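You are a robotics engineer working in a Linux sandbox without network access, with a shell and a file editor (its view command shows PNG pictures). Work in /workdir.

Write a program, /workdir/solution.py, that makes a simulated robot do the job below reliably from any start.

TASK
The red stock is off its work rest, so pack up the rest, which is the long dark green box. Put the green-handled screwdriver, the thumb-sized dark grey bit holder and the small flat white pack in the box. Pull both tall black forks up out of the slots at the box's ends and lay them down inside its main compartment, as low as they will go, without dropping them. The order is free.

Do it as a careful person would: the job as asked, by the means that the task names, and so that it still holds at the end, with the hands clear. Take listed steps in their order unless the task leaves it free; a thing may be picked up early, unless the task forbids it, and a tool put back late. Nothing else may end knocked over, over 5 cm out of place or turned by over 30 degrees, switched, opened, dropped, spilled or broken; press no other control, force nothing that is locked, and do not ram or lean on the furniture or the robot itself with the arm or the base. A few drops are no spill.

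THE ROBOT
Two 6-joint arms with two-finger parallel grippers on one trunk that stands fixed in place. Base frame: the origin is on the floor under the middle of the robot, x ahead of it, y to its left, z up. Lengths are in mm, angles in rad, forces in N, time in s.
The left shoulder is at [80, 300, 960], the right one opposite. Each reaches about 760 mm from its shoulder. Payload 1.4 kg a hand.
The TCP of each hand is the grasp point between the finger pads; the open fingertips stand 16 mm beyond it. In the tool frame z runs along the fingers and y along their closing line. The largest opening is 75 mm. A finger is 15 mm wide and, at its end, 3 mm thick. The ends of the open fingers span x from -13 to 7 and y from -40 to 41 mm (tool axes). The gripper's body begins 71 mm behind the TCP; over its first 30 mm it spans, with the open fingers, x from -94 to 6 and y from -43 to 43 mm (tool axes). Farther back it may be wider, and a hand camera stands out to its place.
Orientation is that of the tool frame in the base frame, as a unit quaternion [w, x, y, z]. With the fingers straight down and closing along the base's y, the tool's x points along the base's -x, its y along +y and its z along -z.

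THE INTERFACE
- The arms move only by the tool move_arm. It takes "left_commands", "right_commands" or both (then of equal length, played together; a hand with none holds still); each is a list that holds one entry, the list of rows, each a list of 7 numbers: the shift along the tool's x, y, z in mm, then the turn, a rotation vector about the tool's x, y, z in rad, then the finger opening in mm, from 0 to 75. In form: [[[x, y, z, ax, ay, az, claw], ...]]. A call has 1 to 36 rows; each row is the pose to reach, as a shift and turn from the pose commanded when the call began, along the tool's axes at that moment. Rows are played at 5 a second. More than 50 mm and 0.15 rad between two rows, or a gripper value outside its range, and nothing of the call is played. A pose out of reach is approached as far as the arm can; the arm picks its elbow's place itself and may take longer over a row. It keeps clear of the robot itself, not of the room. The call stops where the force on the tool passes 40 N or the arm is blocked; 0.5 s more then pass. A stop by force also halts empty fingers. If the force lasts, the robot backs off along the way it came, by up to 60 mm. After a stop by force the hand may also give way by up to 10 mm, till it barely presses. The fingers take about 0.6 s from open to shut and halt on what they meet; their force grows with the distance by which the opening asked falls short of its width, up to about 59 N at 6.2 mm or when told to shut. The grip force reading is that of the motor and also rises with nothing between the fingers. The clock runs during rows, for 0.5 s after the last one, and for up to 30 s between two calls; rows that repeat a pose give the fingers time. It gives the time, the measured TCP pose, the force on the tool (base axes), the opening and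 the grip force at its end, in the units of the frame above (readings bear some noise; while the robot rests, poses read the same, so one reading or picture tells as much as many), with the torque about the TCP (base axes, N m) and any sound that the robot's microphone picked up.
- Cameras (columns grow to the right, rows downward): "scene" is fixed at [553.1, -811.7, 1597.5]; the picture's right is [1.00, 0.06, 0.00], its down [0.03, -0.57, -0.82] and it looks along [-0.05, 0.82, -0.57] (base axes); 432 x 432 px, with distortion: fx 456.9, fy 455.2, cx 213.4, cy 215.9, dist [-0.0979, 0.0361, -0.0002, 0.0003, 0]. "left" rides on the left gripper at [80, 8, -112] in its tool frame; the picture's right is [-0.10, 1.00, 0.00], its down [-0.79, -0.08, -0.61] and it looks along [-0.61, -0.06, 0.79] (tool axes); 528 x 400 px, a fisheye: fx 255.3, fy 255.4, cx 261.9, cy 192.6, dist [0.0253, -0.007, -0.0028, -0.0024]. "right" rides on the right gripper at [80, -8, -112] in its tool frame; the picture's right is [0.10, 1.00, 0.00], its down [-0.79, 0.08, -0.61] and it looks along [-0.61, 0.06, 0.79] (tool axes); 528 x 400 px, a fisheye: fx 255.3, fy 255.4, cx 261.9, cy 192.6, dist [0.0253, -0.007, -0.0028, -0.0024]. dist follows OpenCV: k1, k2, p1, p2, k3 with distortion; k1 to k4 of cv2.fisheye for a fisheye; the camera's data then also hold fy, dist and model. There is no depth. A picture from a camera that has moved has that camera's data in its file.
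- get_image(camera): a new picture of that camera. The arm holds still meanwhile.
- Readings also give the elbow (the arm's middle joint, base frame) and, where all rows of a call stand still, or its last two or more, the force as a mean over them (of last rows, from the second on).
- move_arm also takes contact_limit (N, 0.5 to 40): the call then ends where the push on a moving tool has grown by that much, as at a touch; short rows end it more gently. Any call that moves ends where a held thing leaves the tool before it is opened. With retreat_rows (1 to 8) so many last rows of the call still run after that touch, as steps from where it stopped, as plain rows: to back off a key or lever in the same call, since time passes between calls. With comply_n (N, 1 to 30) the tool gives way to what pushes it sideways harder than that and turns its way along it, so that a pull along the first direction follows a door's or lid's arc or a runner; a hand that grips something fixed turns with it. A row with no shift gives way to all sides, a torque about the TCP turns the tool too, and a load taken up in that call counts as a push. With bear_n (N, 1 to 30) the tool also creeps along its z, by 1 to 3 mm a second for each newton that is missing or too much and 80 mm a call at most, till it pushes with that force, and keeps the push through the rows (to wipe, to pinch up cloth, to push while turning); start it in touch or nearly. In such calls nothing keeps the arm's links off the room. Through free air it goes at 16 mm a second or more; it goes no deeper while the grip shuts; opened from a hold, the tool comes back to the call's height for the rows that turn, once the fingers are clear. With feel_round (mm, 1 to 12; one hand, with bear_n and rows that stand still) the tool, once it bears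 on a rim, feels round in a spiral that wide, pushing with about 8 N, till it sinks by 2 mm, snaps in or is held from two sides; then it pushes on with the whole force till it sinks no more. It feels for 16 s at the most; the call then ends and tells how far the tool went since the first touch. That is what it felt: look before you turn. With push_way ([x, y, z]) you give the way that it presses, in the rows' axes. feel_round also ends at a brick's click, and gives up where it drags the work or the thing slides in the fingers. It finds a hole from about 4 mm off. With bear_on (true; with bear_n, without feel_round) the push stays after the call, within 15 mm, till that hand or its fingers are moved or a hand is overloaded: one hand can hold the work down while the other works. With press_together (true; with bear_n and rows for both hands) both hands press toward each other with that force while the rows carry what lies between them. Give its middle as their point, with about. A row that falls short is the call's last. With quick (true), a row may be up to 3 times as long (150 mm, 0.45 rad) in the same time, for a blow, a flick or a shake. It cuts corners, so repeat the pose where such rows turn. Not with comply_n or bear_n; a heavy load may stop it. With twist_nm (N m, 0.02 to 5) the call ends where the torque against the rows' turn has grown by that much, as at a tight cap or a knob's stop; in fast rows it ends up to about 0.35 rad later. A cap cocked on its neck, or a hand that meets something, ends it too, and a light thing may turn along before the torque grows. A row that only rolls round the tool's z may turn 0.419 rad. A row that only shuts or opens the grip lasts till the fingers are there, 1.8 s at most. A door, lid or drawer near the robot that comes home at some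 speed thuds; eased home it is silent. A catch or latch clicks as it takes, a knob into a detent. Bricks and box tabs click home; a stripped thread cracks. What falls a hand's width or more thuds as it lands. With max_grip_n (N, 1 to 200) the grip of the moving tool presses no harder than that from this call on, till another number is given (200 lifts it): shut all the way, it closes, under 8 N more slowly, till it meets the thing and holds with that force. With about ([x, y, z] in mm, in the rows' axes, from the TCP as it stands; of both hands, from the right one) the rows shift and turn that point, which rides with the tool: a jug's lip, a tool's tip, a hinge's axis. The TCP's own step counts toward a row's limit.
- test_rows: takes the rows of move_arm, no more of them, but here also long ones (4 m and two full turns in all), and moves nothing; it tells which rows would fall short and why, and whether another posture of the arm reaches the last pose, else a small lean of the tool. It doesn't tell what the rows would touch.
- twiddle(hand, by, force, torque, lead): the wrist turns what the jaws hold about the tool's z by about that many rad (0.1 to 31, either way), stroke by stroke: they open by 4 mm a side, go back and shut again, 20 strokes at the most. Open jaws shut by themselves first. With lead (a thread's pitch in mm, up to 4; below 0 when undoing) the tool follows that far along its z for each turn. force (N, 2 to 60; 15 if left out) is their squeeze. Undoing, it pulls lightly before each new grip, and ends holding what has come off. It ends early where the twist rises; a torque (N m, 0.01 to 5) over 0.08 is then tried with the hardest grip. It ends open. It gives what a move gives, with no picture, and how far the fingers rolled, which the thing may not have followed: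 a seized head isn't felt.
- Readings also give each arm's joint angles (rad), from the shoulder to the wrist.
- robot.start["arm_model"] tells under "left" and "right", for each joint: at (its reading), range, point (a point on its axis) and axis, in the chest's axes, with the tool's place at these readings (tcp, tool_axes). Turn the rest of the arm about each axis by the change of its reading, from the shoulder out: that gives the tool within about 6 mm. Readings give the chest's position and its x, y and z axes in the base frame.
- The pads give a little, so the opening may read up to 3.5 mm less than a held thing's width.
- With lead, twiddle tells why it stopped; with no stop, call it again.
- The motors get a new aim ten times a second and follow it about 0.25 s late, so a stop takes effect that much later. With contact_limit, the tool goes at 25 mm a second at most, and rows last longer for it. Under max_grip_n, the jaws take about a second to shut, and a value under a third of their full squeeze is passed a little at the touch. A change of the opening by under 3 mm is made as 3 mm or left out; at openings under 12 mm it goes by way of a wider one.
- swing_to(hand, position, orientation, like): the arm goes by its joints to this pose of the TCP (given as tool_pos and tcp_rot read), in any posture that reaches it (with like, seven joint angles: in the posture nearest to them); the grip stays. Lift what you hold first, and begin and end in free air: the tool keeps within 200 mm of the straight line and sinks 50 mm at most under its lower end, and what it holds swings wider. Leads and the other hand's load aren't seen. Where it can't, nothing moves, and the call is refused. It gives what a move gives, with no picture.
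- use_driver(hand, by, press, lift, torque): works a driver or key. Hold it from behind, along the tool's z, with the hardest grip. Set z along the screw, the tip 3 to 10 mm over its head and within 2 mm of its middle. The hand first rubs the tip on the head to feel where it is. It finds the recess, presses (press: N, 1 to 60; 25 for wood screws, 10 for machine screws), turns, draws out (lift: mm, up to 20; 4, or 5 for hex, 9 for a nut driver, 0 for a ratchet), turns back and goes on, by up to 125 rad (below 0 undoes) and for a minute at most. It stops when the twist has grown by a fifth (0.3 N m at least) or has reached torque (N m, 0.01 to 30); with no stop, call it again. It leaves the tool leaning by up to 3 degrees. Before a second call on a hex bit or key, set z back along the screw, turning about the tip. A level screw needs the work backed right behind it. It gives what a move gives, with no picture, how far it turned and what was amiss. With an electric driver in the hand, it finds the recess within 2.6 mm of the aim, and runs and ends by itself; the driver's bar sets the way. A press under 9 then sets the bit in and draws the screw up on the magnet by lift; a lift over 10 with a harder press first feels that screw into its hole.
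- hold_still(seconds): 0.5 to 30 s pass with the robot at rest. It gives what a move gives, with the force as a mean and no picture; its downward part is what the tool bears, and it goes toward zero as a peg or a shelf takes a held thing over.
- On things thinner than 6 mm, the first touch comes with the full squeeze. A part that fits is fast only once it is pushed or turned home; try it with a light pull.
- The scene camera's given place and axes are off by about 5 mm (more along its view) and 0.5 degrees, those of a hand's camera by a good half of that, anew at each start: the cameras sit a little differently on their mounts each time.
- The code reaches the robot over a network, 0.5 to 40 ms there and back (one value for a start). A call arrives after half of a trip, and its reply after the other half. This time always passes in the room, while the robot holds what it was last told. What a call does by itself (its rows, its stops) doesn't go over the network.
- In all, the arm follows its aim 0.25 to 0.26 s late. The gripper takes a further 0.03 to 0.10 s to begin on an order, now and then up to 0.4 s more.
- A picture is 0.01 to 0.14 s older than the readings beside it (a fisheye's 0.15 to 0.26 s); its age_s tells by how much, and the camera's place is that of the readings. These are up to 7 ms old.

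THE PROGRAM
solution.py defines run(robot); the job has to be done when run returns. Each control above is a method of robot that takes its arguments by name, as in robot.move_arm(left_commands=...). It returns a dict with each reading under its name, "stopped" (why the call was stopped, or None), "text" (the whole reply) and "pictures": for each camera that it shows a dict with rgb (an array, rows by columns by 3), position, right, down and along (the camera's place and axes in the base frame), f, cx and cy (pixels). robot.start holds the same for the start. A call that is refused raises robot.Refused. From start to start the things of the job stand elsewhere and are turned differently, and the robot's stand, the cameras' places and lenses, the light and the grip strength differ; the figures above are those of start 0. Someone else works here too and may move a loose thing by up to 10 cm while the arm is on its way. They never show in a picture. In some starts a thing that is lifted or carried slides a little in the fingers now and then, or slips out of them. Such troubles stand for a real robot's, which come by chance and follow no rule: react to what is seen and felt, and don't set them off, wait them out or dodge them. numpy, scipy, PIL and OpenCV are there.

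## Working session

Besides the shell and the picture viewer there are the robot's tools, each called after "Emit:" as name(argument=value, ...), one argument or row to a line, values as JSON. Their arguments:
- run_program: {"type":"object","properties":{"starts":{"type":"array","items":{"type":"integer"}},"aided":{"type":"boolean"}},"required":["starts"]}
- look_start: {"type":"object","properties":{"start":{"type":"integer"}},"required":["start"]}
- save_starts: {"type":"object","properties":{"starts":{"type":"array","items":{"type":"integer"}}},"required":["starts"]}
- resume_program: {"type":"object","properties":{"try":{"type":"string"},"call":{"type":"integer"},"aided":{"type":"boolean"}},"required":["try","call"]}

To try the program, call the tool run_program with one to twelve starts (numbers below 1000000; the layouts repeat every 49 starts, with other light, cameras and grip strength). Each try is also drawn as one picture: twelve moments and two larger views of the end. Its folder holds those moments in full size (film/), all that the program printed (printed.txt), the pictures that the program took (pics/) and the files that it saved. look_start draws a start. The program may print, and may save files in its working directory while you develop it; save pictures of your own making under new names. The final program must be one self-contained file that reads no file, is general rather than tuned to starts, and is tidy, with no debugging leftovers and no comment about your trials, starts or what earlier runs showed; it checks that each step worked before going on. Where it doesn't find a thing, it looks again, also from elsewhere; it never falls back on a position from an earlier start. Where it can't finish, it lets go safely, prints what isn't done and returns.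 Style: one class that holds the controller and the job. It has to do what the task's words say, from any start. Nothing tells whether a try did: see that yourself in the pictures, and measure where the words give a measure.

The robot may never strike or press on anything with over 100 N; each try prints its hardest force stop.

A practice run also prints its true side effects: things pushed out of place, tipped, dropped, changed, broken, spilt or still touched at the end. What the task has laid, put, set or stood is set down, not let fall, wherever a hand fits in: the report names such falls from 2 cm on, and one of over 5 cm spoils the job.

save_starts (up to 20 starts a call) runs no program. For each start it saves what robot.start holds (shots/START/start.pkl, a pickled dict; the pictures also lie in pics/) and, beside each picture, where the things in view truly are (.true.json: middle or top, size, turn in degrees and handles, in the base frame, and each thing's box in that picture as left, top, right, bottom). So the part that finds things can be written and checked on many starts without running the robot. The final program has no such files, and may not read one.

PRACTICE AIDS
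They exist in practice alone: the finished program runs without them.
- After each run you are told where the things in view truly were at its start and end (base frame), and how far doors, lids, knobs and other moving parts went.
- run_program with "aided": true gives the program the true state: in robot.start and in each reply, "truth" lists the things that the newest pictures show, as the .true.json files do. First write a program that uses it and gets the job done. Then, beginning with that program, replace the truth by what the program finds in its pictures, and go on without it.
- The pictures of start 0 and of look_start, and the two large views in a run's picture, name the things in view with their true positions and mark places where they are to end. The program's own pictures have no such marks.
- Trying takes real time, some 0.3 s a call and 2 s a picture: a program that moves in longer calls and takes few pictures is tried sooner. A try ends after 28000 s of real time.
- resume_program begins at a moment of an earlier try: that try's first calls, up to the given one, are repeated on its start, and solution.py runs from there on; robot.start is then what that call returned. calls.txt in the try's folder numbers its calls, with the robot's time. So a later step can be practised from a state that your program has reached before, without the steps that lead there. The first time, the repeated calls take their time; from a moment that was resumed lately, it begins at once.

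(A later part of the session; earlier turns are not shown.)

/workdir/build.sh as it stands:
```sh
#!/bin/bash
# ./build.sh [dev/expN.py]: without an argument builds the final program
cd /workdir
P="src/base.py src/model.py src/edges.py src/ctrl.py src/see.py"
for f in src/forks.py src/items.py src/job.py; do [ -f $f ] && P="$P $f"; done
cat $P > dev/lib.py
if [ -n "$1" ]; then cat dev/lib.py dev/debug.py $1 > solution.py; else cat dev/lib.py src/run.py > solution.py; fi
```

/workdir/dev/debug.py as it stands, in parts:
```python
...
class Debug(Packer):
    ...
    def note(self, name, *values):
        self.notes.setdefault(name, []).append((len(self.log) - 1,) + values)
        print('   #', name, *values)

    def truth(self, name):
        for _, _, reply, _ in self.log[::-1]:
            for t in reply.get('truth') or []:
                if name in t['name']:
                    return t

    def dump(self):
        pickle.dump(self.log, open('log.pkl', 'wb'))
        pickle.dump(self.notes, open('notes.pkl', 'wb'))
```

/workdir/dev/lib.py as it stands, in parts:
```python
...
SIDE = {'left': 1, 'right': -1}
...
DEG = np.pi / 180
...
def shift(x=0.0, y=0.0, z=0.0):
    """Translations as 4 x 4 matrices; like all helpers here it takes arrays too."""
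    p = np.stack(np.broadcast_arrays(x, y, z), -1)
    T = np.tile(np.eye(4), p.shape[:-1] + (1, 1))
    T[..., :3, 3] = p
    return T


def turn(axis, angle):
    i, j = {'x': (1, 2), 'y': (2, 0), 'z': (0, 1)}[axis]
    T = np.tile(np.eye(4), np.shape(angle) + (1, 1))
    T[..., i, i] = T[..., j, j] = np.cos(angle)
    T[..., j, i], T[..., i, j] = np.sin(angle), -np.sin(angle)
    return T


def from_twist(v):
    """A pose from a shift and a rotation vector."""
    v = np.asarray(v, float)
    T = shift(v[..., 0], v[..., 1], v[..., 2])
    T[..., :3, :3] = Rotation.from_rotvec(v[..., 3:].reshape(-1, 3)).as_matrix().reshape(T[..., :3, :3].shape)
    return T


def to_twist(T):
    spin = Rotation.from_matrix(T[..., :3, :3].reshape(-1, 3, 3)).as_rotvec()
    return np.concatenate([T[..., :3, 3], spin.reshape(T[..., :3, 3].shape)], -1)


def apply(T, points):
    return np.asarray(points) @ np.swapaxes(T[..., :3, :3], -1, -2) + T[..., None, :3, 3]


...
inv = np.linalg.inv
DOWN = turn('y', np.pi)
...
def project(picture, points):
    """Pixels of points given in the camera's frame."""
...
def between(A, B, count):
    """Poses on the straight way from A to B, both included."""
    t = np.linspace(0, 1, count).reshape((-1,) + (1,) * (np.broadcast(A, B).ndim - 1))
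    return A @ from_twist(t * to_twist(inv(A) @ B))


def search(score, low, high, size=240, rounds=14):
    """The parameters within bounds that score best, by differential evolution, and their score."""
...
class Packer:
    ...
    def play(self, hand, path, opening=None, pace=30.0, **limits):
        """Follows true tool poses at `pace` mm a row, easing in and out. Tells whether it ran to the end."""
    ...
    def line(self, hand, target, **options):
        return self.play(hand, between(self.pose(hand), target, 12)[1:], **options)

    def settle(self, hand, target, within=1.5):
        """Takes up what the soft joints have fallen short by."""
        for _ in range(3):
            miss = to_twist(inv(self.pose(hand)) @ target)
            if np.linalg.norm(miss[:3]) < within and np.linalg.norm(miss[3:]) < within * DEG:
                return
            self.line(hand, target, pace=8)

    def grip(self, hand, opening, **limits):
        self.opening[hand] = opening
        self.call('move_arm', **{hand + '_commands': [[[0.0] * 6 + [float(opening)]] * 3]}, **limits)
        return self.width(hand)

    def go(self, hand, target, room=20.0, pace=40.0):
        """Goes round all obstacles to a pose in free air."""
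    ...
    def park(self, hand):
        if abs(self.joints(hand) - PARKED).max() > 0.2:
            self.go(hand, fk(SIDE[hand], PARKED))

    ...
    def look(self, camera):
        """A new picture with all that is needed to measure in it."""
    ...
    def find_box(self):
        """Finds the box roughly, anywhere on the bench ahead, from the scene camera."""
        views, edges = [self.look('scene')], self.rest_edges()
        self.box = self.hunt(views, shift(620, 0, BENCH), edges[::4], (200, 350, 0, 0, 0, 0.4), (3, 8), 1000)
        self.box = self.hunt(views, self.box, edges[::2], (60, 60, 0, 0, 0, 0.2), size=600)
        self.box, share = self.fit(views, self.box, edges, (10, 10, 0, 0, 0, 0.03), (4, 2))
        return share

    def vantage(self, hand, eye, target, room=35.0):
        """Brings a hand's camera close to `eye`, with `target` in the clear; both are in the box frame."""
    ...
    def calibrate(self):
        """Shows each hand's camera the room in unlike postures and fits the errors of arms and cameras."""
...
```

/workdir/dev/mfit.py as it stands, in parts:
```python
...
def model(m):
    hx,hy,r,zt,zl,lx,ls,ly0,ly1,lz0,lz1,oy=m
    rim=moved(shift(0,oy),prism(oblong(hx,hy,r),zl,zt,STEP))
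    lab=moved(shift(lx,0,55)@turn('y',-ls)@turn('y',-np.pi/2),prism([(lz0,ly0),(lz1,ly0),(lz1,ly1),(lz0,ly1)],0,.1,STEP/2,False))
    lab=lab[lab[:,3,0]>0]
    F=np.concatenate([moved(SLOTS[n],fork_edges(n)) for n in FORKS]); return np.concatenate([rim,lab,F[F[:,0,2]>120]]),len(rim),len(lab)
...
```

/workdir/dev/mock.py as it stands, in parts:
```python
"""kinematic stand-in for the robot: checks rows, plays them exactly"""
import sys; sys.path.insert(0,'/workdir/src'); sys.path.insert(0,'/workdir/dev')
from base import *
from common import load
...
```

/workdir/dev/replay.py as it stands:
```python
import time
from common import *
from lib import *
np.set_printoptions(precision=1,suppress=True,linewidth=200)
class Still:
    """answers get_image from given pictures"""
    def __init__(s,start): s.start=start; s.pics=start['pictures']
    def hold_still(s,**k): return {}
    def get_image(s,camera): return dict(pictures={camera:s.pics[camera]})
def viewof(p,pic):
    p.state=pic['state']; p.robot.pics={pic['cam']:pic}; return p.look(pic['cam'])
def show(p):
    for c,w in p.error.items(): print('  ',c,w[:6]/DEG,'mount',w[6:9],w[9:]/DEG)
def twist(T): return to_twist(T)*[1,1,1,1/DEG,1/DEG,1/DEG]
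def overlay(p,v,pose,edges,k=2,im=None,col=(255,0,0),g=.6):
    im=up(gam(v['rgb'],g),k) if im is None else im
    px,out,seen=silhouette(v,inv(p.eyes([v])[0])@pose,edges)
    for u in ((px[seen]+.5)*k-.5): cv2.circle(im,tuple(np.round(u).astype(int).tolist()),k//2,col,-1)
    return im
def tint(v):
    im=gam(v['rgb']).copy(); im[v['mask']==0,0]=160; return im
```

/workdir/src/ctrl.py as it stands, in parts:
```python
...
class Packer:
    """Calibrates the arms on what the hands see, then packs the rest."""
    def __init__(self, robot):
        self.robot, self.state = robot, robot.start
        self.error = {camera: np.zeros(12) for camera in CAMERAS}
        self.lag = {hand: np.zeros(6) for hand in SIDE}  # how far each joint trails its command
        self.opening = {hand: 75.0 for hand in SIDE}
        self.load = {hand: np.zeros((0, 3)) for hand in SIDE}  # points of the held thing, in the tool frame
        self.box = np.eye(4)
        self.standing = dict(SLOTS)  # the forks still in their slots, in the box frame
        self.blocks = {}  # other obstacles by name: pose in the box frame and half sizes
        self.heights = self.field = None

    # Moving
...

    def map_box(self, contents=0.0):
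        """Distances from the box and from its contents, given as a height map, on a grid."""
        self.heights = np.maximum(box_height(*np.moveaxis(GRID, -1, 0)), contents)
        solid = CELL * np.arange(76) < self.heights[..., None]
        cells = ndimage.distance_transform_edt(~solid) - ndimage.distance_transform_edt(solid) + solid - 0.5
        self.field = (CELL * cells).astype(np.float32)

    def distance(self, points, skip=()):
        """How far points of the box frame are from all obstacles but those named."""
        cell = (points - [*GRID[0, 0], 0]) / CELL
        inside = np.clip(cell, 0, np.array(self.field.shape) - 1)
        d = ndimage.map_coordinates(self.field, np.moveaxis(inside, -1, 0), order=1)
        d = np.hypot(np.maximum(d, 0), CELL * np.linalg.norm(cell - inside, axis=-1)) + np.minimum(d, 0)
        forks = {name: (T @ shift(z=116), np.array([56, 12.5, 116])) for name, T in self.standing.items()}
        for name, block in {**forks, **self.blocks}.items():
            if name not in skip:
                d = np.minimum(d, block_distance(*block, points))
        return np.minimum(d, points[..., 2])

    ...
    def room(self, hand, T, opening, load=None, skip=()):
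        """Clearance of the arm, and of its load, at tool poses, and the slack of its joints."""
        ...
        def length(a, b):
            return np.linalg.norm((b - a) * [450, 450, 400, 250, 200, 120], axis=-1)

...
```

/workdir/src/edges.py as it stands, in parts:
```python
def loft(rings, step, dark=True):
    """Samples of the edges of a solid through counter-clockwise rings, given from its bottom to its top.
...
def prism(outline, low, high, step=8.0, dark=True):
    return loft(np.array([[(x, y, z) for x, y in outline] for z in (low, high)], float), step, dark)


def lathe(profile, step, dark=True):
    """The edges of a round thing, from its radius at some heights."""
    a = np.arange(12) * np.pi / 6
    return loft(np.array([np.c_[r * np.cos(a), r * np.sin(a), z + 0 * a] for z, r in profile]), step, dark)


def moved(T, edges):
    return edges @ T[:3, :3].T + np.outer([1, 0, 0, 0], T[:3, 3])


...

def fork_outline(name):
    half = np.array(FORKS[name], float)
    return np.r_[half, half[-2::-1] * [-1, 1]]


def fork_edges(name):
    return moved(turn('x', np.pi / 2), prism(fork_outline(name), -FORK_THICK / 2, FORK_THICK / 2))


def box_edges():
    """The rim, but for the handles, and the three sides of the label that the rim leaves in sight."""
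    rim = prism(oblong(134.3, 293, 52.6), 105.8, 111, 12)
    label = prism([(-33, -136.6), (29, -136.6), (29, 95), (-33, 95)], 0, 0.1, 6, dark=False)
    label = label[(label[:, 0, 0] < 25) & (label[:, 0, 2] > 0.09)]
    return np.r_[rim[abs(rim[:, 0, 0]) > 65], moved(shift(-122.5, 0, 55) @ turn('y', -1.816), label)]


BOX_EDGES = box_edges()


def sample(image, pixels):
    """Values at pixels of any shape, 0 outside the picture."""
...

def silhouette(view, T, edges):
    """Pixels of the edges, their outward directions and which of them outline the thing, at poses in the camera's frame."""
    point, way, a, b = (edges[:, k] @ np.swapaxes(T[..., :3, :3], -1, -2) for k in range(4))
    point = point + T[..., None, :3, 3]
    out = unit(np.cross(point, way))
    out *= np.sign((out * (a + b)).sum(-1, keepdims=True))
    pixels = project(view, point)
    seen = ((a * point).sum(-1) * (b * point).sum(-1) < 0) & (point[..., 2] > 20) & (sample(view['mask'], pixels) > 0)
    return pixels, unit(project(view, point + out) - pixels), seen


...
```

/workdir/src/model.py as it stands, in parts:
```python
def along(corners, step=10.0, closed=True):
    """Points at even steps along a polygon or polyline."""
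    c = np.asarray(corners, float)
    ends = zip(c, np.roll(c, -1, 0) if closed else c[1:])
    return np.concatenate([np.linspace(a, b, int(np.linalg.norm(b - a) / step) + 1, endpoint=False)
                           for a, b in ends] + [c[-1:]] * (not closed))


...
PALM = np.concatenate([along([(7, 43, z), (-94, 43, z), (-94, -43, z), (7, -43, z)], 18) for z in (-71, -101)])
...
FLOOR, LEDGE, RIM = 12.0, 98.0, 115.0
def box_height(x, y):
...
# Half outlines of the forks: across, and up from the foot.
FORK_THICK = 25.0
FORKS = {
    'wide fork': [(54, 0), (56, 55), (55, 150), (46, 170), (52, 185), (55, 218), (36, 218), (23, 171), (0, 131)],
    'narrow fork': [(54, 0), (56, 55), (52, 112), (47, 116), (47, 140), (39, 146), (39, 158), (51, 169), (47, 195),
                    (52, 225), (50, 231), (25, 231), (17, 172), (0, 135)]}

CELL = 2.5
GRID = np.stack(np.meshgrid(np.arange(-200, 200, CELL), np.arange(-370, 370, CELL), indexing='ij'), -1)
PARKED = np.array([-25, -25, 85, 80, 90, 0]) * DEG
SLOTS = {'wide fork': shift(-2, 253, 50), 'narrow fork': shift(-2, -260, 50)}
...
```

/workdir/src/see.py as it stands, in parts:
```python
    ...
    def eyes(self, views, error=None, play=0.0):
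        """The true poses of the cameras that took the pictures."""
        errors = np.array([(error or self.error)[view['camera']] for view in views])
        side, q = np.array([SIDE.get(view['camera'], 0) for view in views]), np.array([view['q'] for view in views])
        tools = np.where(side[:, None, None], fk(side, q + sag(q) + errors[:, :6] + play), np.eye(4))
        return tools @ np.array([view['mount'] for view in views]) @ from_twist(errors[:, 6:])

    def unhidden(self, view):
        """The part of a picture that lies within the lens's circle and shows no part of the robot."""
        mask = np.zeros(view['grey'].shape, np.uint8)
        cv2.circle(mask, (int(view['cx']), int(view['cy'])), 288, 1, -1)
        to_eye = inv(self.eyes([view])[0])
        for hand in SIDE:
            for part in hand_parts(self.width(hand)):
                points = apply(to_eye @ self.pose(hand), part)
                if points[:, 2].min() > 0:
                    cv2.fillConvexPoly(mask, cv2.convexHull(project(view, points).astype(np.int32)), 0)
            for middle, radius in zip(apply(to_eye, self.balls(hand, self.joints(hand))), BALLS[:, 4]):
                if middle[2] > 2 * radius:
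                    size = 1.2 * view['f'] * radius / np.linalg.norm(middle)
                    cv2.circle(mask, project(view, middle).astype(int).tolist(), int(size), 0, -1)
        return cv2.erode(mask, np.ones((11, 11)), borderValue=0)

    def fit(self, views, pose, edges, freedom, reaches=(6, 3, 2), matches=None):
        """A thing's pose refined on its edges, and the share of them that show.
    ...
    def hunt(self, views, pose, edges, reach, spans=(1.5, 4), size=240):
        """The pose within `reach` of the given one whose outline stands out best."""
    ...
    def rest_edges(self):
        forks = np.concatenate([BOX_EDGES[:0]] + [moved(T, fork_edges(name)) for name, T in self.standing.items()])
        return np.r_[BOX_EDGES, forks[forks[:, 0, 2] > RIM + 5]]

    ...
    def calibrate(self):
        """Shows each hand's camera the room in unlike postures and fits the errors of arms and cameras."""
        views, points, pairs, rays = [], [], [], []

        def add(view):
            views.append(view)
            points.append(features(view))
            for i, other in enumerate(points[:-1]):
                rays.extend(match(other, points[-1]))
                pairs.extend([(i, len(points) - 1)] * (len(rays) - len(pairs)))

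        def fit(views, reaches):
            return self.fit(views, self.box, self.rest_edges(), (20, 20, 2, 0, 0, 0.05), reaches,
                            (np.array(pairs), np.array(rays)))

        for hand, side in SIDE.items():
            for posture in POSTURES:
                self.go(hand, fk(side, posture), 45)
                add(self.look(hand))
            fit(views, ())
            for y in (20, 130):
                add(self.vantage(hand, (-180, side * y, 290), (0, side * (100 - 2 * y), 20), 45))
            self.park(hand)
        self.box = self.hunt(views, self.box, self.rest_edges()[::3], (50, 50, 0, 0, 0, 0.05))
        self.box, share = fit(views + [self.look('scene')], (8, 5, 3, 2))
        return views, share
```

```bash
cd /workdir && python3 - <<'EOF'
p='/workdir/src/edges.py'; s=open(p).read()
a=s.index("def lathe("); b=s.index("def moved(")
s=s[:a]+'''def lathe(profile, sides=12):
    """The rings of a round thing, from its radius at some heights."""
    a = np.linspace(0, 2 * np.pi, sides, endpoint=False)
    return np.array([np.c_[r * np.cos(a), r * np.sin(a), z + 0 * a] for z, r in profile])


'''+s[b:]
a=s.index("def fork_outline("); b=s.index("def box_edges(")
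s=s[:a]+'''def round_shape(profile, dark):
    return {'edges': loft(lathe(profile), 5, dark), 'outer': lathe(along(profile, 14, False), 8).reshape(-1, 3),
            'dense': lathe(along(profile, 1.5, False), 90).reshape(-1, 3)}


def flat_shape(outline, thickness, dark):
    """A plate that stands in the x-z plane."""
    grid = np.mgrid[-60:60:1.5, 0:240:1.5].reshape(2, -1).T
    inside = grid[[cv2.pointPolygonTest(np.float32(outline), point.tolist(), False) >= 0 for point in grid]]

    def faces(points):
        return np.concatenate([np.insert(points, 1, side * thickness / 2, 1) for side in (-1, 1)])

    return {'edges': moved(turn('x', np.pi / 2), prism(outline, -thickness / 2, thickness / 2, 8, dark)),
            'outer': faces(along(outline, 12)), 'dense': faces(inside)}


'''+s[b:]
s=s.replace('''BOX_EDGES = box_edges()
''','''BOX_EDGES = box_edges()
SHAPES = {name: flat_shape(half + [(-x, z) for x, z in half[-2::-1]], FORK_THICK, True) for name, half in FORKS.items()}
SHAPES.update({name: round_shape(profile, False) for name, profile in CANS.items()})
''')
open(p,'w').write(s)
p='/workdir/src/model.py'; s=open(p).read()
s=s.replace('''
CELL = 2.5
''','''
# The cans that are kept in the box: radius along their length.
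CANS = {'degreaser': [(-62, 26), (62, 26)],
        'oil can': [(-69, 30.5), (46, 30.5), (58, 25), (65, 12), (71, 10), (72, 7), (87, 7)]}

CELL = 2.5
''')
s=s.replace('''PARKED =''','''BOX_HEIGHTS = box_height(*np.moveaxis(GRID, -1, 0))


def distance_field(heights):
    solid = CELL * np.arange(76) < heights[..., None]
    cells = ndimage.distance_transform_edt(~solid) - ndimage.distance_transform_edt(solid) + solid - 0.5
    return (CELL * cells).astype(np.float32)


def field_distance(field, points):
    cell = (points - [*GRID[0, 0], 0]) / CELL
    inside = np.clip(cell, 0, np.array(field.shape) - 1)
    d = ndimage.map_coordinates(field, np.moveaxis(inside, -1, 0), order=1)
    return np.hypot(np.maximum(d, 0), CELL * np.linalg.norm(cell - inside, axis=-1)) + np.minimum(d, 0)


def cells(points):
    """Where points of the box frame lie on the grid."""
    index = np.clip(np.round((points[..., :2] - GRID[0, 0]) / CELL), 0, np.array(GRID.shape[:2]) - 1)
    return tuple(np.moveaxis(index.astype(int), -1, 0))


BOX_FIELD = distance_field(BOX_HEIGHTS)
PARKED =''').replace("    cells = ndimage.distance_transform_edt(~solid) - ndimage.distance_transform_edt(solid) + solid - 0.5\n    return (CELL * cells)","    steps = ndimage.distance_transform_edt(~solid) - ndimage.distance_transform_edt(solid) + solid - 0.5\n    return (CELL * steps)")
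open(p,'w').write(s)
p='/workdir/src/ctrl.py'; s=open(p).read()
a=s.index("    def map_box("); b=s.index("        forks = {name: (T @")
s=s[:a]+'''    def heights(self, names):
        """The height map of the box with some of the things that lie in it."""
        heights = BOX_HEIGHTS.copy()
        for name in names:
            points = apply(self.packed[name], SHAPES[name]['dense'])
            np.maximum.at(heights, cells(points), points[:, 2])
        return heights

    def map_box(self):
        self.field = distance_field(self.heights(self.packed))

    def distance(self, points, skip=()):
        """How far points of the box frame are from all obstacles but those named."""
        d = field_distance(self.field, points)
'''+s[b:]
s=s.replace("        self.heights = self.field = None\n","        self.packed = {}  # the things that lie in the box, in its frame\n        self.field = BOX_FIELD\n")
open(p,'w').write(s)
p='/workdir/src/see.py'; s=open(p).read()
s=s.replace("moved(T, fork_edges(name))","moved(T, SHAPES[name]['edges'])")
s=s.replace('''            fit(views, ())
''','''            fit(views, ())
            self.box = self.hunt(views, self.box, self.rest_edges()[::3], (50, 50, 0, 0, 0, 0.05))
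''').replace('''        self.box = self.hunt(views, self.box, self.rest_edges()[::3], (50, 50, 0, 0, 0, 0.05))
        self.box, share = fit(''','''        self.box, share = fit(''')
s+='''
    def find_cans(self, views):
        """Finds the cans in the box, the clearer one first, and hides it from the search for the other."""
        views = [dict(view, mask=view['mask'].copy()) for view in views]
        missing = set(CANS)
        while missing:
            found = {}
            for name in missing:
                lying = shift(z=CANS[name][0][1]) @ turn('y', np.pi / 2)
                edges = moved(lying, SHAPES[name]['edges'])
                pose = self.hunt(views, self.box @ shift(z=FLOOR), edges[::3], (80, 200, 0, 0, 0, np.pi), (2, 6), 600)
                pose, share = self.fit(views, pose, edges, (3, 3, 0.5, 0, 0, 0.05), (4, 2))
                found[name] = share, pose @ lying
            name = max(found, key=lambda name: found[name][0])
            share, pose = found[name]
            if share < 0.15:
                break
            missing.remove(name)
            self.packed[name] = inv(self.box) @ pose
            for view, eye in zip(views, self.eyes(views)):
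                hide(view, view['mask'], apply(inv(eye) @ pose, 1.15 * SHAPES[name]['outer']))
        self.map_box()
'''
s=s.replace('''                points = apply(to_eye @ self.pose(hand), part)
                if points[:, 2].min() > 0:
                    cv2.fillConvexPoly(mask, cv2.convexHull(project(view, points).astype(np.int32)), 0)
''','''                hide(view, mask, apply(to_eye @ self.pose(hand), part))
''')
open(p,'w').write(s)
p='/workdir/src/edges.py'; s=open(p).read()
s=s.replace('''def silhouette(''','''def hide(view, mask, points):
    """Clears the part of a mask that a convex thing covers."""
    if points[:, 2].min() > 0:
        cv2.fillConvexPoly(mask, cv2.convexHull(project(view, points).astype(np.int32)), 0)


def silhouette(''')
open(p,'w').write(s)
EOF
cat > src/forks.py <<'EOF'

    # The forks

    def resting_place(self, name, way):
        """The lowest pose in which a fork can lie, its prongs pointing along `way` times y, and how high it is.

        The cans roll aside a little for the far half, which goes down first and meets them from the side."""
        shape = SHAPES[name]
        under = np.r_[shape['outer'], shape['dense'][::97]]
        under = under[under[:, 1] * way > 0] * [1, 0, 1] - [0, 0, FORK_MIDDLE]
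        firm = self.heights(set(self.packed) - set(CANS))
        full = ndimage.maximum_filter(self.heights(self.packed), 3)
        giving = np.maximum(firm, ndimage.minimum_filter(self.heights(self.packed), 5))
        slopes = np.linspace(-0.4, 0.4, 21)

        def lie(X):
            flat = shift(X[:, 0], X[:, 1]) @ turn('z', X[:, 2]) @ turn('x', -way * np.pi / 2)
            at = cells(apply(flat, under))
            ground = np.where(under[:, 0] > 0, giving[at], full[at])
            middles = (ground[:, None] - slopes[:, None] * under[:, 2]).max(-1)
            best = (middles + abs(slopes)).argmin(1)
            pitch = turn('x', way * np.arctan(slopes[best]))
            return shift(z=middles[np.arange(len(X)), best]) @ flat @ pitch @ shift(0, -way * FORK_THICK / 2, -FORK_MIDDLE)

        def score(X):
            poses = lie(X)
            points = [apply(shift(z=5) @ tilted(poses, way, angle * DEG), shape['outer']) for angle in (0, 15, 30, 45)]
            walls = np.min([field_distance(BOX_FIELD, each).min(1) for each in points], 0)
            height = points[0][..., 2].max(1) + points[0][..., 2].mean(1)
            return -height + 20 * np.minimum(walls - 3, 0) + field_distance(self.field, points[0]).min(1)

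        X, value = search(score, (-50, -150, -0.3), (50, 150, 0.3), 600)
        return lie(X[None])[0], -value

    def plan_release(self, hand, name, rest, grasp=None):
        """Chooses the grasp, unless it is given, and the way to lay a fork down.

        No hand fits over a flat fork that far out. So its far edge is set down first; then the jaws open and
        the near edge rides down the lower finger, which goes as deep as the wall allows."""
        way, outer = np.sign(rest[1, 2]), SHAPES[name]['outer']
        half = np.array(FORKS[name], float)
        rise = half[:half[:, 1].argmax() + 1]
        face = SHAPES[name]['dense'][::41] * [1, 0, 1]

        def poses(X):
            up, out, dip, first, last, where = X[:, :6].T
            held = shift(-out, 0, up) @ turn('y', dip - np.pi / 2) @ DOWN if grasp is None else grasp
            touch = self.box @ tilted(rest, way, first) @ held
            edge = shift(-np.interp(where, rise[:, 1], rise[:, 0]), way * FORK_THICK / 2, where)
            free = from_twist(np.c_[0 * X[:, :3], X[:, 6:]]) @ touch
            free[:, :3, 3] = (self.box @ tilted(rest, way, last) @ edge)[:, :3, 3]
            return held, touch, free @ shift(3, -way * 37.5, -16)

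        def score(X):
            held, touch, free = poses(X)
            stages = [(touch, 40), (between(touch, free, 3)[1], 58), (free, 75), (free @ shift(z=-30), 75)]
            if grasp is None:
                slot = self.box @ self.standing[name] @ held
                stages += [(slot @ shift(z=-60), 75), (slot, 75), (shift(z=PULL) @ slot, 25)]
            clear, slack = np.min([self.room(hand, T, opening, skip=[name]) for T, opening in stages], 0)
            value = -X[:, 4] / DEG + 4 * np.minimum(clear - 7, 0) + 2 * np.minimum(slack - 4, 0)
            if grasp is None:
                pads = apply(held, [[-3, 0, 10], [-3, 0, -5]])[:, :, None]
                off = np.linalg.norm(pads[..., ::2] - half_edge, axis=-1).min(-1)
                off = np.where(np.linalg.norm(pads - face, axis=-1).min(-1) < 7, off, -off)
                palm = apply(held, PALM)[..., 0].max(1)
                value += 2 * np.minimum(off.min(1) - 9, 0) + 4 * np.minimum(-64 - palm, 0)
            return value - 3 * np.linalg.norm(X[:, 6:], axis=1)

        half_edge = outer[outer[:, 1] > 0][:, ::2]
        low = [70, 20, -10 * DEG, 20 * DEG, 3 * DEG, 60] + [-0.45] * 3
        high = [190, 45, 60 * DEG, 70 * DEG, 55 * DEG, 180] + [0.45] * 3
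        X, value = search(score, low, high, 240, 30)
        held, touch, free = poses(X[None])
        return {'grasp': held.reshape(4, 4), 'touch': touch[0], 'free': free[0], 'tilt': X[3], 'value': value, 'X': X}

    def plan_descent(self, hand, name, plan):
        """Two poses on the way down into the box: one over the rim and one short of the touch."""
        load = apply(inv(plan['grasp']), SHAPES[name]['outer'])

        def path(X):
            fork = plan['touch'] @ inv(plan['grasp']) @ shift(z=FORK_MIDDLE)
            over = shift(*X[:, :3].T) @ fork @ from_twist(np.c_[0 * X[:, :3], X[:, 3:6]]) @ inv(fork) @ plan['touch']
            return over, shift(X[:, 6], X[:, 7], X[:, 8]) @ plan['touch']

        def score(X):
            over, short = path(X)
            upper, lower = between(over, short, 6), between(short, plan['touch'], 4)[:-1]
            clear, slack = self.room(hand, np.concatenate([upper, lower]), FORK_THICK, skip=[name])
            gaps = [self.distance(apply(inv(self.box) @ T, load), [name]).min(-1) for T in (upper, lower)]
            return (np.minimum(gaps[0][0], 30) + 2 * np.minimum(gaps[0], 12).min(0) + np.minimum(gaps[1], 8).sum(0)
                    + 4 * np.minimum(clear.min(0) - 8, 0) + 4 * np.minimum(slack.min(0) - 4, 0)
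                    - 10 * np.linalg.norm(X[:, 3:6], axis=1) - 0.03 * np.linalg.norm(X[:, 6:], axis=1))

        X, value = search(score, (-40, -20, 40, -0.3, -0.3, -0.9, -20, -15, 20), (40, 60, 140, 0.3, 0.3, 0.9, 20, 15, 50))
        print(X, value)
        return [T[0] for T in path(X[None])]
EOF
python3 - <<'EOF'
p='/workdir/src/model.py'; s=open(p).read()
s=s.replace("FORK_THICK = 25.0\n","FORK_THICK, FORK_MIDDLE, PULL = 25.0, 100.0, 80.0\n")
s=s.replace('''
# The cans''','''

def tilted(pose, way, angle):
    """A lying fork's pose with its near edge raised about its far edge."""
    return pose @ shift(55, way * FORK_THICK / 2) @ turn('z', way * angle) @ shift(-55, -way * FORK_THICK / 2)


# The cans''')
open(p,'w').write(s)
EOF
./build.sh dev/exp1.py; cd dev; cat > t16.py <<'EOF'
from replay import *
import sys
d,_=load(0)
def lying(x,y,yaw,r): return shift(x,y,12+r)@turn('z',yaw*DEG)@turn('y',np.pi/2)
def desc(T): return 'foot %s yaw %.1f pitch %.1f'%(T[:3,3],np.arctan2(-T[0,2]*np.sign(T[1,2]),abs(T[1,2]))/DEG,np.arcsin(T[2,2])/DEG)
p=Packer(Still(d)); p.packed={'degreaser':lying(23.5,-3,26.2,26),'oil can':lying(0,113,-93,30.5)}; p.map_box()
R={}
for name in FORKS:
    for way in (1,-1):
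        t=time.time(); T,h=p.resting_place(name,way); R[name,way]=T; print(name,way,desc(T),'top %.0f'%apply(T,SHAPES[name]['outer'])[:,2].max(),h,time.time()-t)
    p.packed[name]=R[name,1]; p.map_box()
base={k:v for k,v in p.packed.items() if k in CANS}
for bx,by in ((680,110),(630,-40),(680,-90),(680,160),(680,10),(630,110)):
    p.box=shift(bx,by,900); p.packed=dict(base); p.standing=dict(SLOTS)
    for name,hand,ways in (('wide fork','left',[1]),('narrow fork','right',[1,-1])):
        p.map_box()
        for way in ways:
            t=time.time(); P=p.plan_release(hand,name,R[name,way]); X=P['X']
            print(bx,by,name,way,X*[1,1,57.3,57.3,57.3,1,57.3,57.3,57.3],'value %.1f drop %.0f'%(P['value'],56*np.sin(X[4])+12.5*np.cos(X[4])-12.5),'%.1fs'%(time.time()-t),end=' ')
            p.plan_descent(hand,name,P)
        p.packed[name]=R[name,1]; del p.standing[name]
EOF
python3 t16.py
```

```text
wide fork 1 foot [ -29.9 -217.4   24.8] yaw -5.5 pitch 13.5 top 88 146.210451533738 2.453683614730835
wide fork -1 foot [-11.3  -4.2  77.2] yaw 1.9 pitch -13.5 top 89 142.7162687512691 2.1698477268218994
narrow fork 1 foot [29.  -6.9 85.5] yaw -3.5 pitch 0.0 top 98 189.25 3.0875651836395264
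narrow fork -1 foot [ 13.7 200.2  84.8] yaw -17.2 pitch 0.0 top 97 183.43227673893938 3.5236427783966064
680 110 wide fork 1 [136.6  34.8  20.2  38.6   5.  169.8 -25.2  25.2   2. ] value -6.9 drop 5 6.9s [-40.   37.3 102.7  -0.   -0.   -0.    8.   15.   20. ] 74.42485974756195
680 110 narrow fork 1 [ 70.   45.  -10.   20.    3.   70.8  -0.3   0.8  -0.2] value -305.5 drop 3 3.8s [-37.5 -11.8  83.5  -0.   -0.    0.  -20.  -15.   50. ] -325.51905959510174
680 110 narrow fork -1 [169.   37.6  17.1  20.9   6.9 166.    6.   12.7  25.8] value -52.9 drop 7 3.7s [ -9.5 -18.6  46.    0.    0.    0.   -9.8 -14.8  50. ] 64.40082450009558
630 -40 wide fork 1 [153.7  37.8  23.6  35.7   3.8 180.  -22.3  25.8 -11.2] value -5.7 drop 4 4.7s [-29.8  41.7  77.7   0.   -0.   -0.  -18.   15.   34.9] 74.5656319819586
630 -40 narrow fork 1 [80.3 44.9  1.  20.   3.  69.2  1.4 15.3 12.5] value -8.2 drop 3 3.3s [-36.  -19.8  91.6  -0.    0.   -0.    2.  -13.6  24.7] 77.11043853635367
630 -40 narrow fork -1 [102.3  40.2  24.8  29.1   3.  117.9   5.9  25.8  23.2] value -8.3 drop 3 3.3s [ 16.6 -20.  139.5   0.    0.   -0.   20.  -14.9  25.8] 71.83756920451523
680 -90 wide fork 1 [187.2  45.    8.1  23.    3.2 179.3   2.4   4.5 -10.3] value -70.6 drop 3 4.5s [-40.   27.7 107.4   0.   -0.    0.    6.3  15.   20.5] 47.95899547557378
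680 -90 narrow fork 1 [77.9 45.   0.3 20.   3.  62.9  0.4 13.3 22.7] value -15.3 drop 3 3.3s [-40.   -7.8  89.5  -0.   -0.   -0.   -0.4 -15.   27.5] 76.09189286084906
680 -90 narrow fork -1 [125.2  34.2  21.5  32.7   3.  146.3   7.2  22.6  20.4] value -4.6 drop 3 3.2s [-14.3 -19.  112.7   0.    0.    0.   -4.1  -3.4  20. ] 77.32350380459702
680 160 wide fork 1 [142.2  34.9  16.4  43.3   3.  178.1 -19.   21.1   9.8] value -4.6 drop 3 4.4s [-37.1  32.5  59.6   0.   -0.   -0.   -1.2  14.8  20.1] 75.12116804125893
680 160 narrow fork 1 [ 70.   45.  -10.   20.    3.   75.2   0.2  -0.1  -0.6] value -427.2 drop 3 3.1s [-40.  -19.6  78.5   0.    0.    0.  -20.  -15.   50. ] -471.57530813736247
680 160 narrow fork -1 [185.2  37.8  20.1  31.7  18.5 179.1   2.2   4.9  25.8] value -122.9 drop 17 2.6s [-30.3  13.3  83.    0.    0.    0.1 -20.  -15.   20.6] -113.38012104177213
680 10 wide fork 1 [153.2  37.   22.4  32.1  12.8 180.  -25.4  25.7  -0.2] value -14.8 drop 12 3.5s [-30.6  55.2  75.7  -0.    0.   -0.    2.7  15.   20. ] 76.07616015166055
680 10 narrow fork 1 [80.4 45.  -2.5 20.   3.  65.8  4.9 18.4 15.7] value -138.2 drop 3 2.6s [ -4.1 -18.1  65.4   0.   -0.   -0.   -1.9 -15.   30.9] -143.42618298082294
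680 10 narrow fork -1 [122.3  33.8  21.6  30.   12.  156.4   3.2  14.7  20.5] value -19.6 drop 11 2.2s [  3.7 -20.   40.   -0.   -0.   -0.   11.5 -15.   23.3] 66.10782766409207
630 110 wide fork 1 [116.4  41.   25.3  48.6   3.  172.7  -0.1  10.4  -0.7] value -3.5 drop 3 3.1s [-15.8  45.1  48.3   0.    0.    0.  -10.2  10.4  24. ] 77.10775147608314
630 110 narrow fork 1 [70.  42.6 -8.5 20.   3.  60.9  1.3 -0.4 -1. ] value -204.7 drop 3 2.3s [-31.6 -20.   85.9  -0.   -0.   -0.  -20.  -15.   50. ] -209.11236928681203
630 110 narrow fork -1 [189.8  35.4  19.3  32.6  14.6 159.   10.8  12.6  25.8] value -40.6 drop 14 2.2s [  7.3 -19.1  47.9   0.   -0.   -0.   20.  -15.   24.3] 35.14706952542912
```

```bash
cd /workdir && python3 - <<'EOF'
p='/workdir/src/forks.py'; s=open(p).read()
s=s.replace('''        full = ndimage.maximum_filter(self.heights(self.packed), 3)
        giving = np.maximum(firm, ndimage.minimum_filter(self.heights(self.packed), 5))
''','''        full = self.heights(self.packed)
        giving = np.maximum(firm, ndimage.minimum_filter(full, 9))
''')
s=s.replace('''            return -height + 20 * np.minimum(walls - 3, 0) + field_distance(self.field, points[0]).min(1)
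''','''            gaps = field_distance(self.field, points[0])
            return (-height + 20 * np.minimum(walls - 2, 0) + gaps.min(1)
                    + 3 * np.minimum(gaps[:, shape['outer'][:, 0] < 0].min(1) - 4, 0))
''').replace("(50, 150, 0.3), 600)","(50, 150, 0.3), 600, 20)")
open(p,'w').write(s)
EOF
./build.sh dev/exp1.py; cd dev; python3 t16.py
```

```text
wide fork 1 foot [ -29.2 -219.2   28.1] yaw -4.5 pitch 11.3 top 83 144.49447913236264 2.303001642227173
wide fork -1 foot [-10.2  -7.   75.8] yaw -5.2 pitch -13.5 top 88 141.32408682717542 2.313673734664917
narrow fork 1 foot [ 38.1 -85.5  84.9] yaw 12.7 pitch 0.0 top 97 187.97797216606727 3.363967180252075
narrow fork -1 foot [-37.7 186.7  82.9] yaw 16.7 pitch 0.0 top 95 182.09474215447995 3.431682825088501
680 110 wide fork 1 [153.7  37.1  22.   41.    8.4 180.  -18.1  22.8   6.9] value -10.0 drop 8 4.3s [-37.5  60.   86.3   0.   -0.   -0.   -1.5  14.6  29.9] 73.80851680864376
680 110 narrow fork 1 [70.  45.  -6.2 20.   3.  70.1  1.6  4.3  3.6] value -81.4 drop 3 3.5s [-34.9 -11.3  45.    0.   -0.   -0.  -20.  -15.   47.5] 64.85991236875816
680 110 narrow fork -1 [168.6  36.4  11.7  20.   10.4 180.    9.2   8.1  15. ] value -11.4 drop 10 3.6s [-17.5 -20.   40.    0.    0.    0.   -2.8  -5.8  21.6] 77.28979962502696
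630 -40 wide fork 1 [154.2  38.   21.5  37.4   5.3 178.7 -21.2  25.7  -8.1] value -7.1 drop 5 4.7s [-40.   60.   84.3  -0.    0.   -0.   -4.9  15.   27.9] 73.05075177399858
630 -40 narrow fork 1 [ 84.1  39.9  10.7  35.3   3.  130.4   0.4   3.1   0.6] value -3.2 drop 3 3.0s [-28.2  -1.6  40.    0.   -0.   -0.   -3.4   1.1  20. ] 77.35689785461123
630 -40 narrow fork -1 [116.4  31.5  15.4  42.2   3.  124.   -0.2  -0.3   0. ] value -3.0 drop 3 3.5s [-28.5 -16.4  57.3   0.    0.    0.  -15.3   1.1  25.8] 77.05635480561693
680 -90 wide fork 1 [183.7  42.1  13.9  22.9   3.  176.   23.3  -5.2 -18.2] value -72.2 drop 3 3.2s [-16.9  57.7  87.8  -0.   -0.   -0.    6.6  15.   36. ] 51.614367891659505
680 -90 narrow fork 1 [ 81.7  38.8   7.1  32.9   3.  144.1   1.    8.4   7.6] value -3.6 drop 3 2.5s [-39.7 -17.4  51.4   0.   -0.    0.   -4.1   0.6  20. ] 77.3698514165099
680 -90 narrow fork -1 [138.3  24.8  12.8  35.7   3.  179.3 -24.8   0.8  -6.2] value -4.3 drop 3 2.3s [-34.9  -4.2  55.3  -0.    0.   -0.   -6.8  -2.8  23.5] 77.21807351565937
680 160 wide fork 1 [132.6  30.8  16.6  42.5   5.9 170.6 -17.8  21.7   7.6] value -7.5 drop 6 3.6s [-15.   44.   67.   -0.   -0.   -0.   -0.9  14.8  35.1] 75.05073315689675
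680 160 narrow fork 1 [80.2 45.  -1.6 21.5  3.  60.   6.3 18.2 20.1] value -132.9 drop 3 2.4s [-27.4 -12.9  59.8  -0.   -0.    0.  -20.  -15.   35.3] -136.6950642890129
680 160 narrow fork -1 [186.9  45.   10.8  20.   13.5 179.9  18.    9.9  14.8] value -85.1 drop 13 2.2s [-35.5   2.   57.8   0.    0.    0.  -20.  -15.   33.1] -18.37006027372818
680 10 wide fork 1 [137.8  43.6  26.9  33.4  15.1 178.7 -24.6  25.8  -1. ] value -16.9 drop 14 3.2s [-40.   23.8  91.    0.   -0.   -0.  -13.5  14.9  34.5] 74.842591531511
680 10 narrow fork 1 [81.7 34.6  9.1 22.9  4.9 60.   8.4 17.   8.1] value -6.0 drop 5 2.2s [-23.3 -10.   40.   -0.   -0.   -0.   -4.2  -4.3  20. ] 77.3347226399332
680 10 narrow fork -1 [169.2  37.4   6.6  23.8   5.3 179.2 -14.9   9.5  -3.7] value -6.4 drop 5 2.4s [-36.8 -11.4 112.9  -0.    0.   -0.   -0.4  -1.8  20. ] 77.37792090477176
630 110 wide fork 1 [141.   42.   25.7  50.3   3.  169.8  -0.8  10.2  -4. ] value -3.6 drop 3 3.1s [-15.9  23.2  40.    0.   -0.   -0.  -20.    8.2  40. ] 76.61219073031653
630 110 narrow fork 1 [80.1 45.   0.9 22.6  5.4 64.6 21.3 25.8 24.9] value -12.2 drop 5 2.2s [-40.   -7.3  61.8   0.    0.   -0.   -6.3  -5.7  20. ] 77.33126890253149
630 110 narrow fork -1 [126.1  30.   13.9  25.5   6.2 174.  -13.4   4.7  -1.4] value -7.0 drop 6 2.4s [-39.6 -11.8  80.3   0.   -0.   -0.    0.6  -6.9  20.2] 77.31306169847201
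```

```bash
cd /workdir && sed -i '/        print(X, value)/d' src/forks.py && cat > dev/exp2.py <<'EOF'


def rest_at(x, y, yaw, z, way=1):
    return shift(x, y, z + 12.5) @ turn('z', yaw * DEG) @ turn('x', -way * np.pi / 2)


def run(robot):
    p = Debug(robot)
    try:
        p.note('box', p.find_box(), to_twist(p.box))
        p.blocks.update(strip=(shift(-220), np.array([85, 400, 55])), left=(shift(0, 700), np.array([300, 350, 100])), right=(shift(0, -750), np.array([300, 350, 100])))
        for h in SIDE:
            T = p.pose(h); p.line(h, shift(-15, 0, max(1010 - T[2, 3], 0)) @ T)
        p.park('right')
        views, share = p.calibrate()
        p.note('cal', share, to_twist(p.box), {k: np.r_[e[:6] / DEG, e[6:9]] for k, e in p.error.items()})
        close = [v for v, e in zip(views, inv(p.box) @ p.eyes(views)) if e[0, 3] > -340]
        p.find_cans(close)
        p.note('cans', {k: (T[:3, 3], np.arctan2(T[1, 2], T[0, 2]) / DEG) for k, T in p.packed.items()})
        for name, hand, rest in (('wide fork', 'left', rest_at(-28, -222, -6, 12)), ('narrow fork', 'right', rest_at(-28, -222, -6, 37) @ turn('x', 4 * DEG))):
            plan = p.plan_release(hand, name, rest); p.note('plan', plan['X'] * [1, 1, 57.3, 57.3, 57.3, 1, 57.3, 57.3, 57.3], plan['value'])
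            G = plan['grasp']
            p.go(hand, p.box @ p.standing[name] @ G @ shift(z=-60))
            v = p.look(hand); B, share = p.fit([v], p.box, p.rest_edges(), (3, 3, 2, 0, 0, 0.005)); p.note('refit', share, to_twist(inv(p.box) @ B))
            slot = p.box @ p.standing[name] @ G
            p.line(hand, slot, pace=12); p.settle(hand, slot)
            p.grip(hand, 0)
            p.look(hand); p.note('true', p.truth(name))
            p.line(hand, shift(z=PULL / 2) @ slot, pace=8)
            p.line(hand, shift(z=PULL) @ slot, pace=8)
            del p.standing[name]
            V = [p.look(hand), p.look('scene')]
            F, share = p.fit(V, p.pose(hand) @ inv(G), SHAPES[name]['edges'], (4, 2, 4, 0.02, 0.1, 0.02))
            p.note('held', share, to_twist(G @ inv(p.pose(hand)) @ F) * [1, 1, 1, 57.3, 57.3, 57.3], p.truth(name), apply(F, [[0, 0, 112]]))
            p.load[hand] = apply(inv(G), SHAPES[name]['outer'])
            over, short = p.plan_descent(hand, name, plan)
            p.go(hand, over); p.look('scene'); p.note('true', p.truth(name))
            p.line(hand, short, pace=8); p.settle(hand, short)
            p.line(hand, plan['touch'], pace=5); p.note('touch miss', (p.pose(hand) - plan['touch'])[:3, 3])
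            p.look(hand); p.look('scene'); p.note('true', p.truth(name), p.truth('oil'))
            p.play(hand, p.pose(hand)[None] @ shift(z=0.1), pace=0.03, opening=None) if 0 else None
            p.grip(hand, 40); p.load[hand] = p.load[hand][:0]
            p.line(hand, plan['free'], opening=75, pace=6); p.note('free miss', (p.pose(hand) - plan['free'])[:3, 3])
            p.look(hand); p.look('scene'); p.note('true', p.truth(name))
            p.line(hand, plan['free'] @ shift(z=-30), pace=5)
            p.look(hand); p.look('scene'); p.note('true', p.truth(name), p.truth('oil'))
            p.packed[name] = rest; p.map_box()
            p.line(hand, shift(z=30) @ plan['free'] @ shift(z=-70), pace=15)
            p.vantage(hand, (-150, 0, 290), (0, -80, 20))
            p.park(hand)
    except Exception:
        traceback.print_exc()
    p.dump()
EOF
sed -i 's/for _, _, reply, _ in self.log\[::-1\]:/for _, _, reply, _ in self.log[::-1]:/' dev/debug.py; ./build.sh dev/exp2.py; python3 - <<'EOF'
p='/workdir/dev/mock.py'; s=open(p).read()
s=s.replace("sys.path.insert(0,'/workdir/src'); ","").replace("from base import *","from lib import *")
open(p,'w').write(s)
EOF
echo ok
```

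```text
ok
```

Emit:
run_program(
  starts=[14],
  aided=true,
)

```text
start 14: the program ran to its end; ended at 305 s after 126 calls; force stops 0; side effects: range box was pushed out of place; picture: runs/010_start14/film.png
truly, at the start (base frame, mm): green hex driver middle [421.0, 286.0, 911.0], turned -90.0 degrees; green range box middle [680.0, 110.0, 957.0], turned -90.0 degrees; grey bit holder middle [479.0, -9.0, 926.0], turned 80.0 degrees; white patch pack middle [493.0, -143.0, 925.0], turned 45.0 degrees; narrow rest fork middle [678.0, -150.0, 1065.0], turned -90.0 degrees; wide rest fork middle [678.0, 363.0, 1059.0], turned -90.0 degrees; yellow rag middle [490.0, 565.0, 946.0], its own corners [[479.0, 496.0, 933.0], [476.0, 615.0, 902.0], [509.0, 614.0, 901.0], [538.0, 538.0, 972.0]], 42% lying open; bore solvent bottle middle [500.0, 550.0, 940.0], turned -90.0 degrees; top tool unit drawer middle [612.0, 515.0, 779.0], slid to 0.0 (shut 0.0, open 475.0); job card middle [672.0, 680.0, 900.0], its own corners [[631.0, 741.0, 900.0], [637.0, 615.0, 900.0], [713.0, 619.0, 900.0], [707.0, 745.0, 900.0]], 100% lying open; right counter cupboard door middle [414.0, -382.0, 511.0], turned to 0.0 degrees (shut 0.0, open 108.0); steel parts tray middle [700.0, -370.0, 909.0], turned -94.0 degrees; second tool unit drawer middle [612.0, 515.0, 635.0], slid to 0.0 (shut 0.0, open 475.0)
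truly, at the end (base frame, mm): green hex driver middle [421.0, 286.0, 911.0], turned -90.0 degrees; green range box middle [626.0, 108.0, 957.0], turned -93.0 degrees; grey bit holder middle [479.0, -9.0, 926.0], turned 80.0 degrees; white patch pack middle [491.0, -145.0, 926.0], turned 45.0 degrees; narrow rest fork middle [620.0, 13.0, 980.0], turned -116.0 degrees; wide rest fork middle [638.0, -11.0, 951.0], turned -116.0 degrees; yellow rag middle [490.0, 565.0, 946.0], its own corners [[479.0, 496.0, 933.0], [476.0, 615.0, 902.0], [509.0, 614.0, 901.0], [538.0, 538.0, 972.0]], 42% lying open; bore solvent bottle middle [500.0, 550.0, 940.0], turned -90.0 degrees
truly, parts that move: top tool unit drawer slides from 0 (shut) to 475 (open) mm: 0 at the start, 0 to 0 on the way, 0 at the end; right counter cupboard door turns from 0 (shut) to 108 (open) degrees: 0 at the start, 0 to 0 on the way, 0 at the end; second tool unit drawer slides from 0 (shut) to 475 (open) mm: 0 at the start, 0 to 0 on the way, 0 at the end; oil spray button slides from 0 (shut) to 3 (open) mm: -0 at the start, -0 to -0 on the way, -0 at the end
7 -258.8  156.2] q [ 20.  23. 100. -27. 111.   1.] F [1.3, -0.2, -7.3] w 24.6 59.8  
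100  289s r n 15 at [ -45.5 -261.6  248.4] q [ 20.  17.  91. -18. 110.   0.] F [1.7, -0.3, -2.3] w 24.8 60.1  
101  291s hold_still {'seconds': 0.7}
102  291s get_image {'camera': 'right'}
103  292s get_image {'camera': 'scene'}
   # held 0.3191489361702128 [ 4.5 -1.1 -3.5 -0.5 -1.4 -0.6] None [[ 664.2 -159.7 1154. ]]
104  310s r n 18 at [ -74.6 -114.5  202.4] q [ 41.  47.  39.  37. 127. -63.] F [-0.3, -1.5, -1.2] w 24.8 60.0  
105  311s get_image {'camera': 'scene'}
   # true None
106  316s r n 14 at [ -45.5 -119.4  132.7] q [ 38.  58.  31.  38. 127. -61.] F [-9.9, -8.3, -5.1] w 24.8 59.9  
107  317s r n 2 at [ -46.7 -118.8  128.3] q [ 39.  58.  32.  38. 127. -61.] F [11.6, 9.7, 1.4] w 24.8 59.9  
108  318s r n 3 at [ -47.7 -120.   135.3] q [ 39.  56.  34.  37. 127. -61.] F [-1.8, -1.3, -2.2] w 24.8 59.6  
109  320s r n 12 at [ -36.5 -119.9  113.2] q [ 38.  57.  39.  30. 127. -61.] F [-5.9, -3.9, -1.9] w 24.8 60.1  
   # touch miss [ 0.6  0.4 13.4]
110  321s hold_still {'seconds': 0.7}
111  322s get_image {'camera': 'right'}
112  323s get_image {'camera': 'scene'}
   # true None {'name': 'oil spray button', 'centre': [674.0, 144.0, 943.0], 'moves': 'slides', 'axis': [0.06, 1.0, 0.0], 'now': -0.0, 'shut_open': [0.0, 3.0]}
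113  324s r n 3 at [ -36.1 -119.6  114. ] q [ 38.  57.  39.  30. 127. -61.] F [-5.7, -4.3, -2.2] w 39.8 0.1  
114  330s r n 15 at [-36.4 -77.3 107.3] q [ 39.  61.  32.  31. 120. -60.] F [-5.4, -7.9, -3.4] w 73.0 0.0  
   # free miss [ 10.9 -11.5  14.5]
115  332s hold_still {'seconds': 0.7}
116  333s get_image {'camera': 'right'}
117  333s get_image {'camera': 'scene'}
   # true None
118  337s r n 12 at [-67.9 -70.4 108. ] q [ 42.  52.  47.  27. 119. -58.] F [13.3, 9.7, 1.8] w 72.8 0.1  
119  338s hold_still {'seconds': 0.7}
120  339s get_image {'camera': 'right'}
121  339s get_image {'camera': 'scene'}
   # true None {'name': 'oil spray button', 'centre': [651.0, 145.0, 943.0], 'moves': 'slides', 'axis': [0.11, 0.99, 0.0], 'now': -0.0, 'shut_open': [0.0, 3.0]}
122  344s r n 8 at [-115.2  -64.9  152.9] q [ 45.  46.  45.  39. 120. -57.] F [-5.0, -6.4, -4.6] w 73.0 0.0  
123  348s r n 34 at [-77.4 -91.7 185.1] q [ 31.  45.  34.  56. 106. 111.] F [0.6, 1.1, 1.6] w 73.0 0.1  
124  349s hold_still {'seconds': 0.7}
125  350s get_image {'camera': 'right'}
126  353s r n 22 at [-416.6 -497.5  262.4] q [-25. -26.  85.  80.  90.  -0.] F [0.9, 1.9, -2.9] w 73.0 0.0
```

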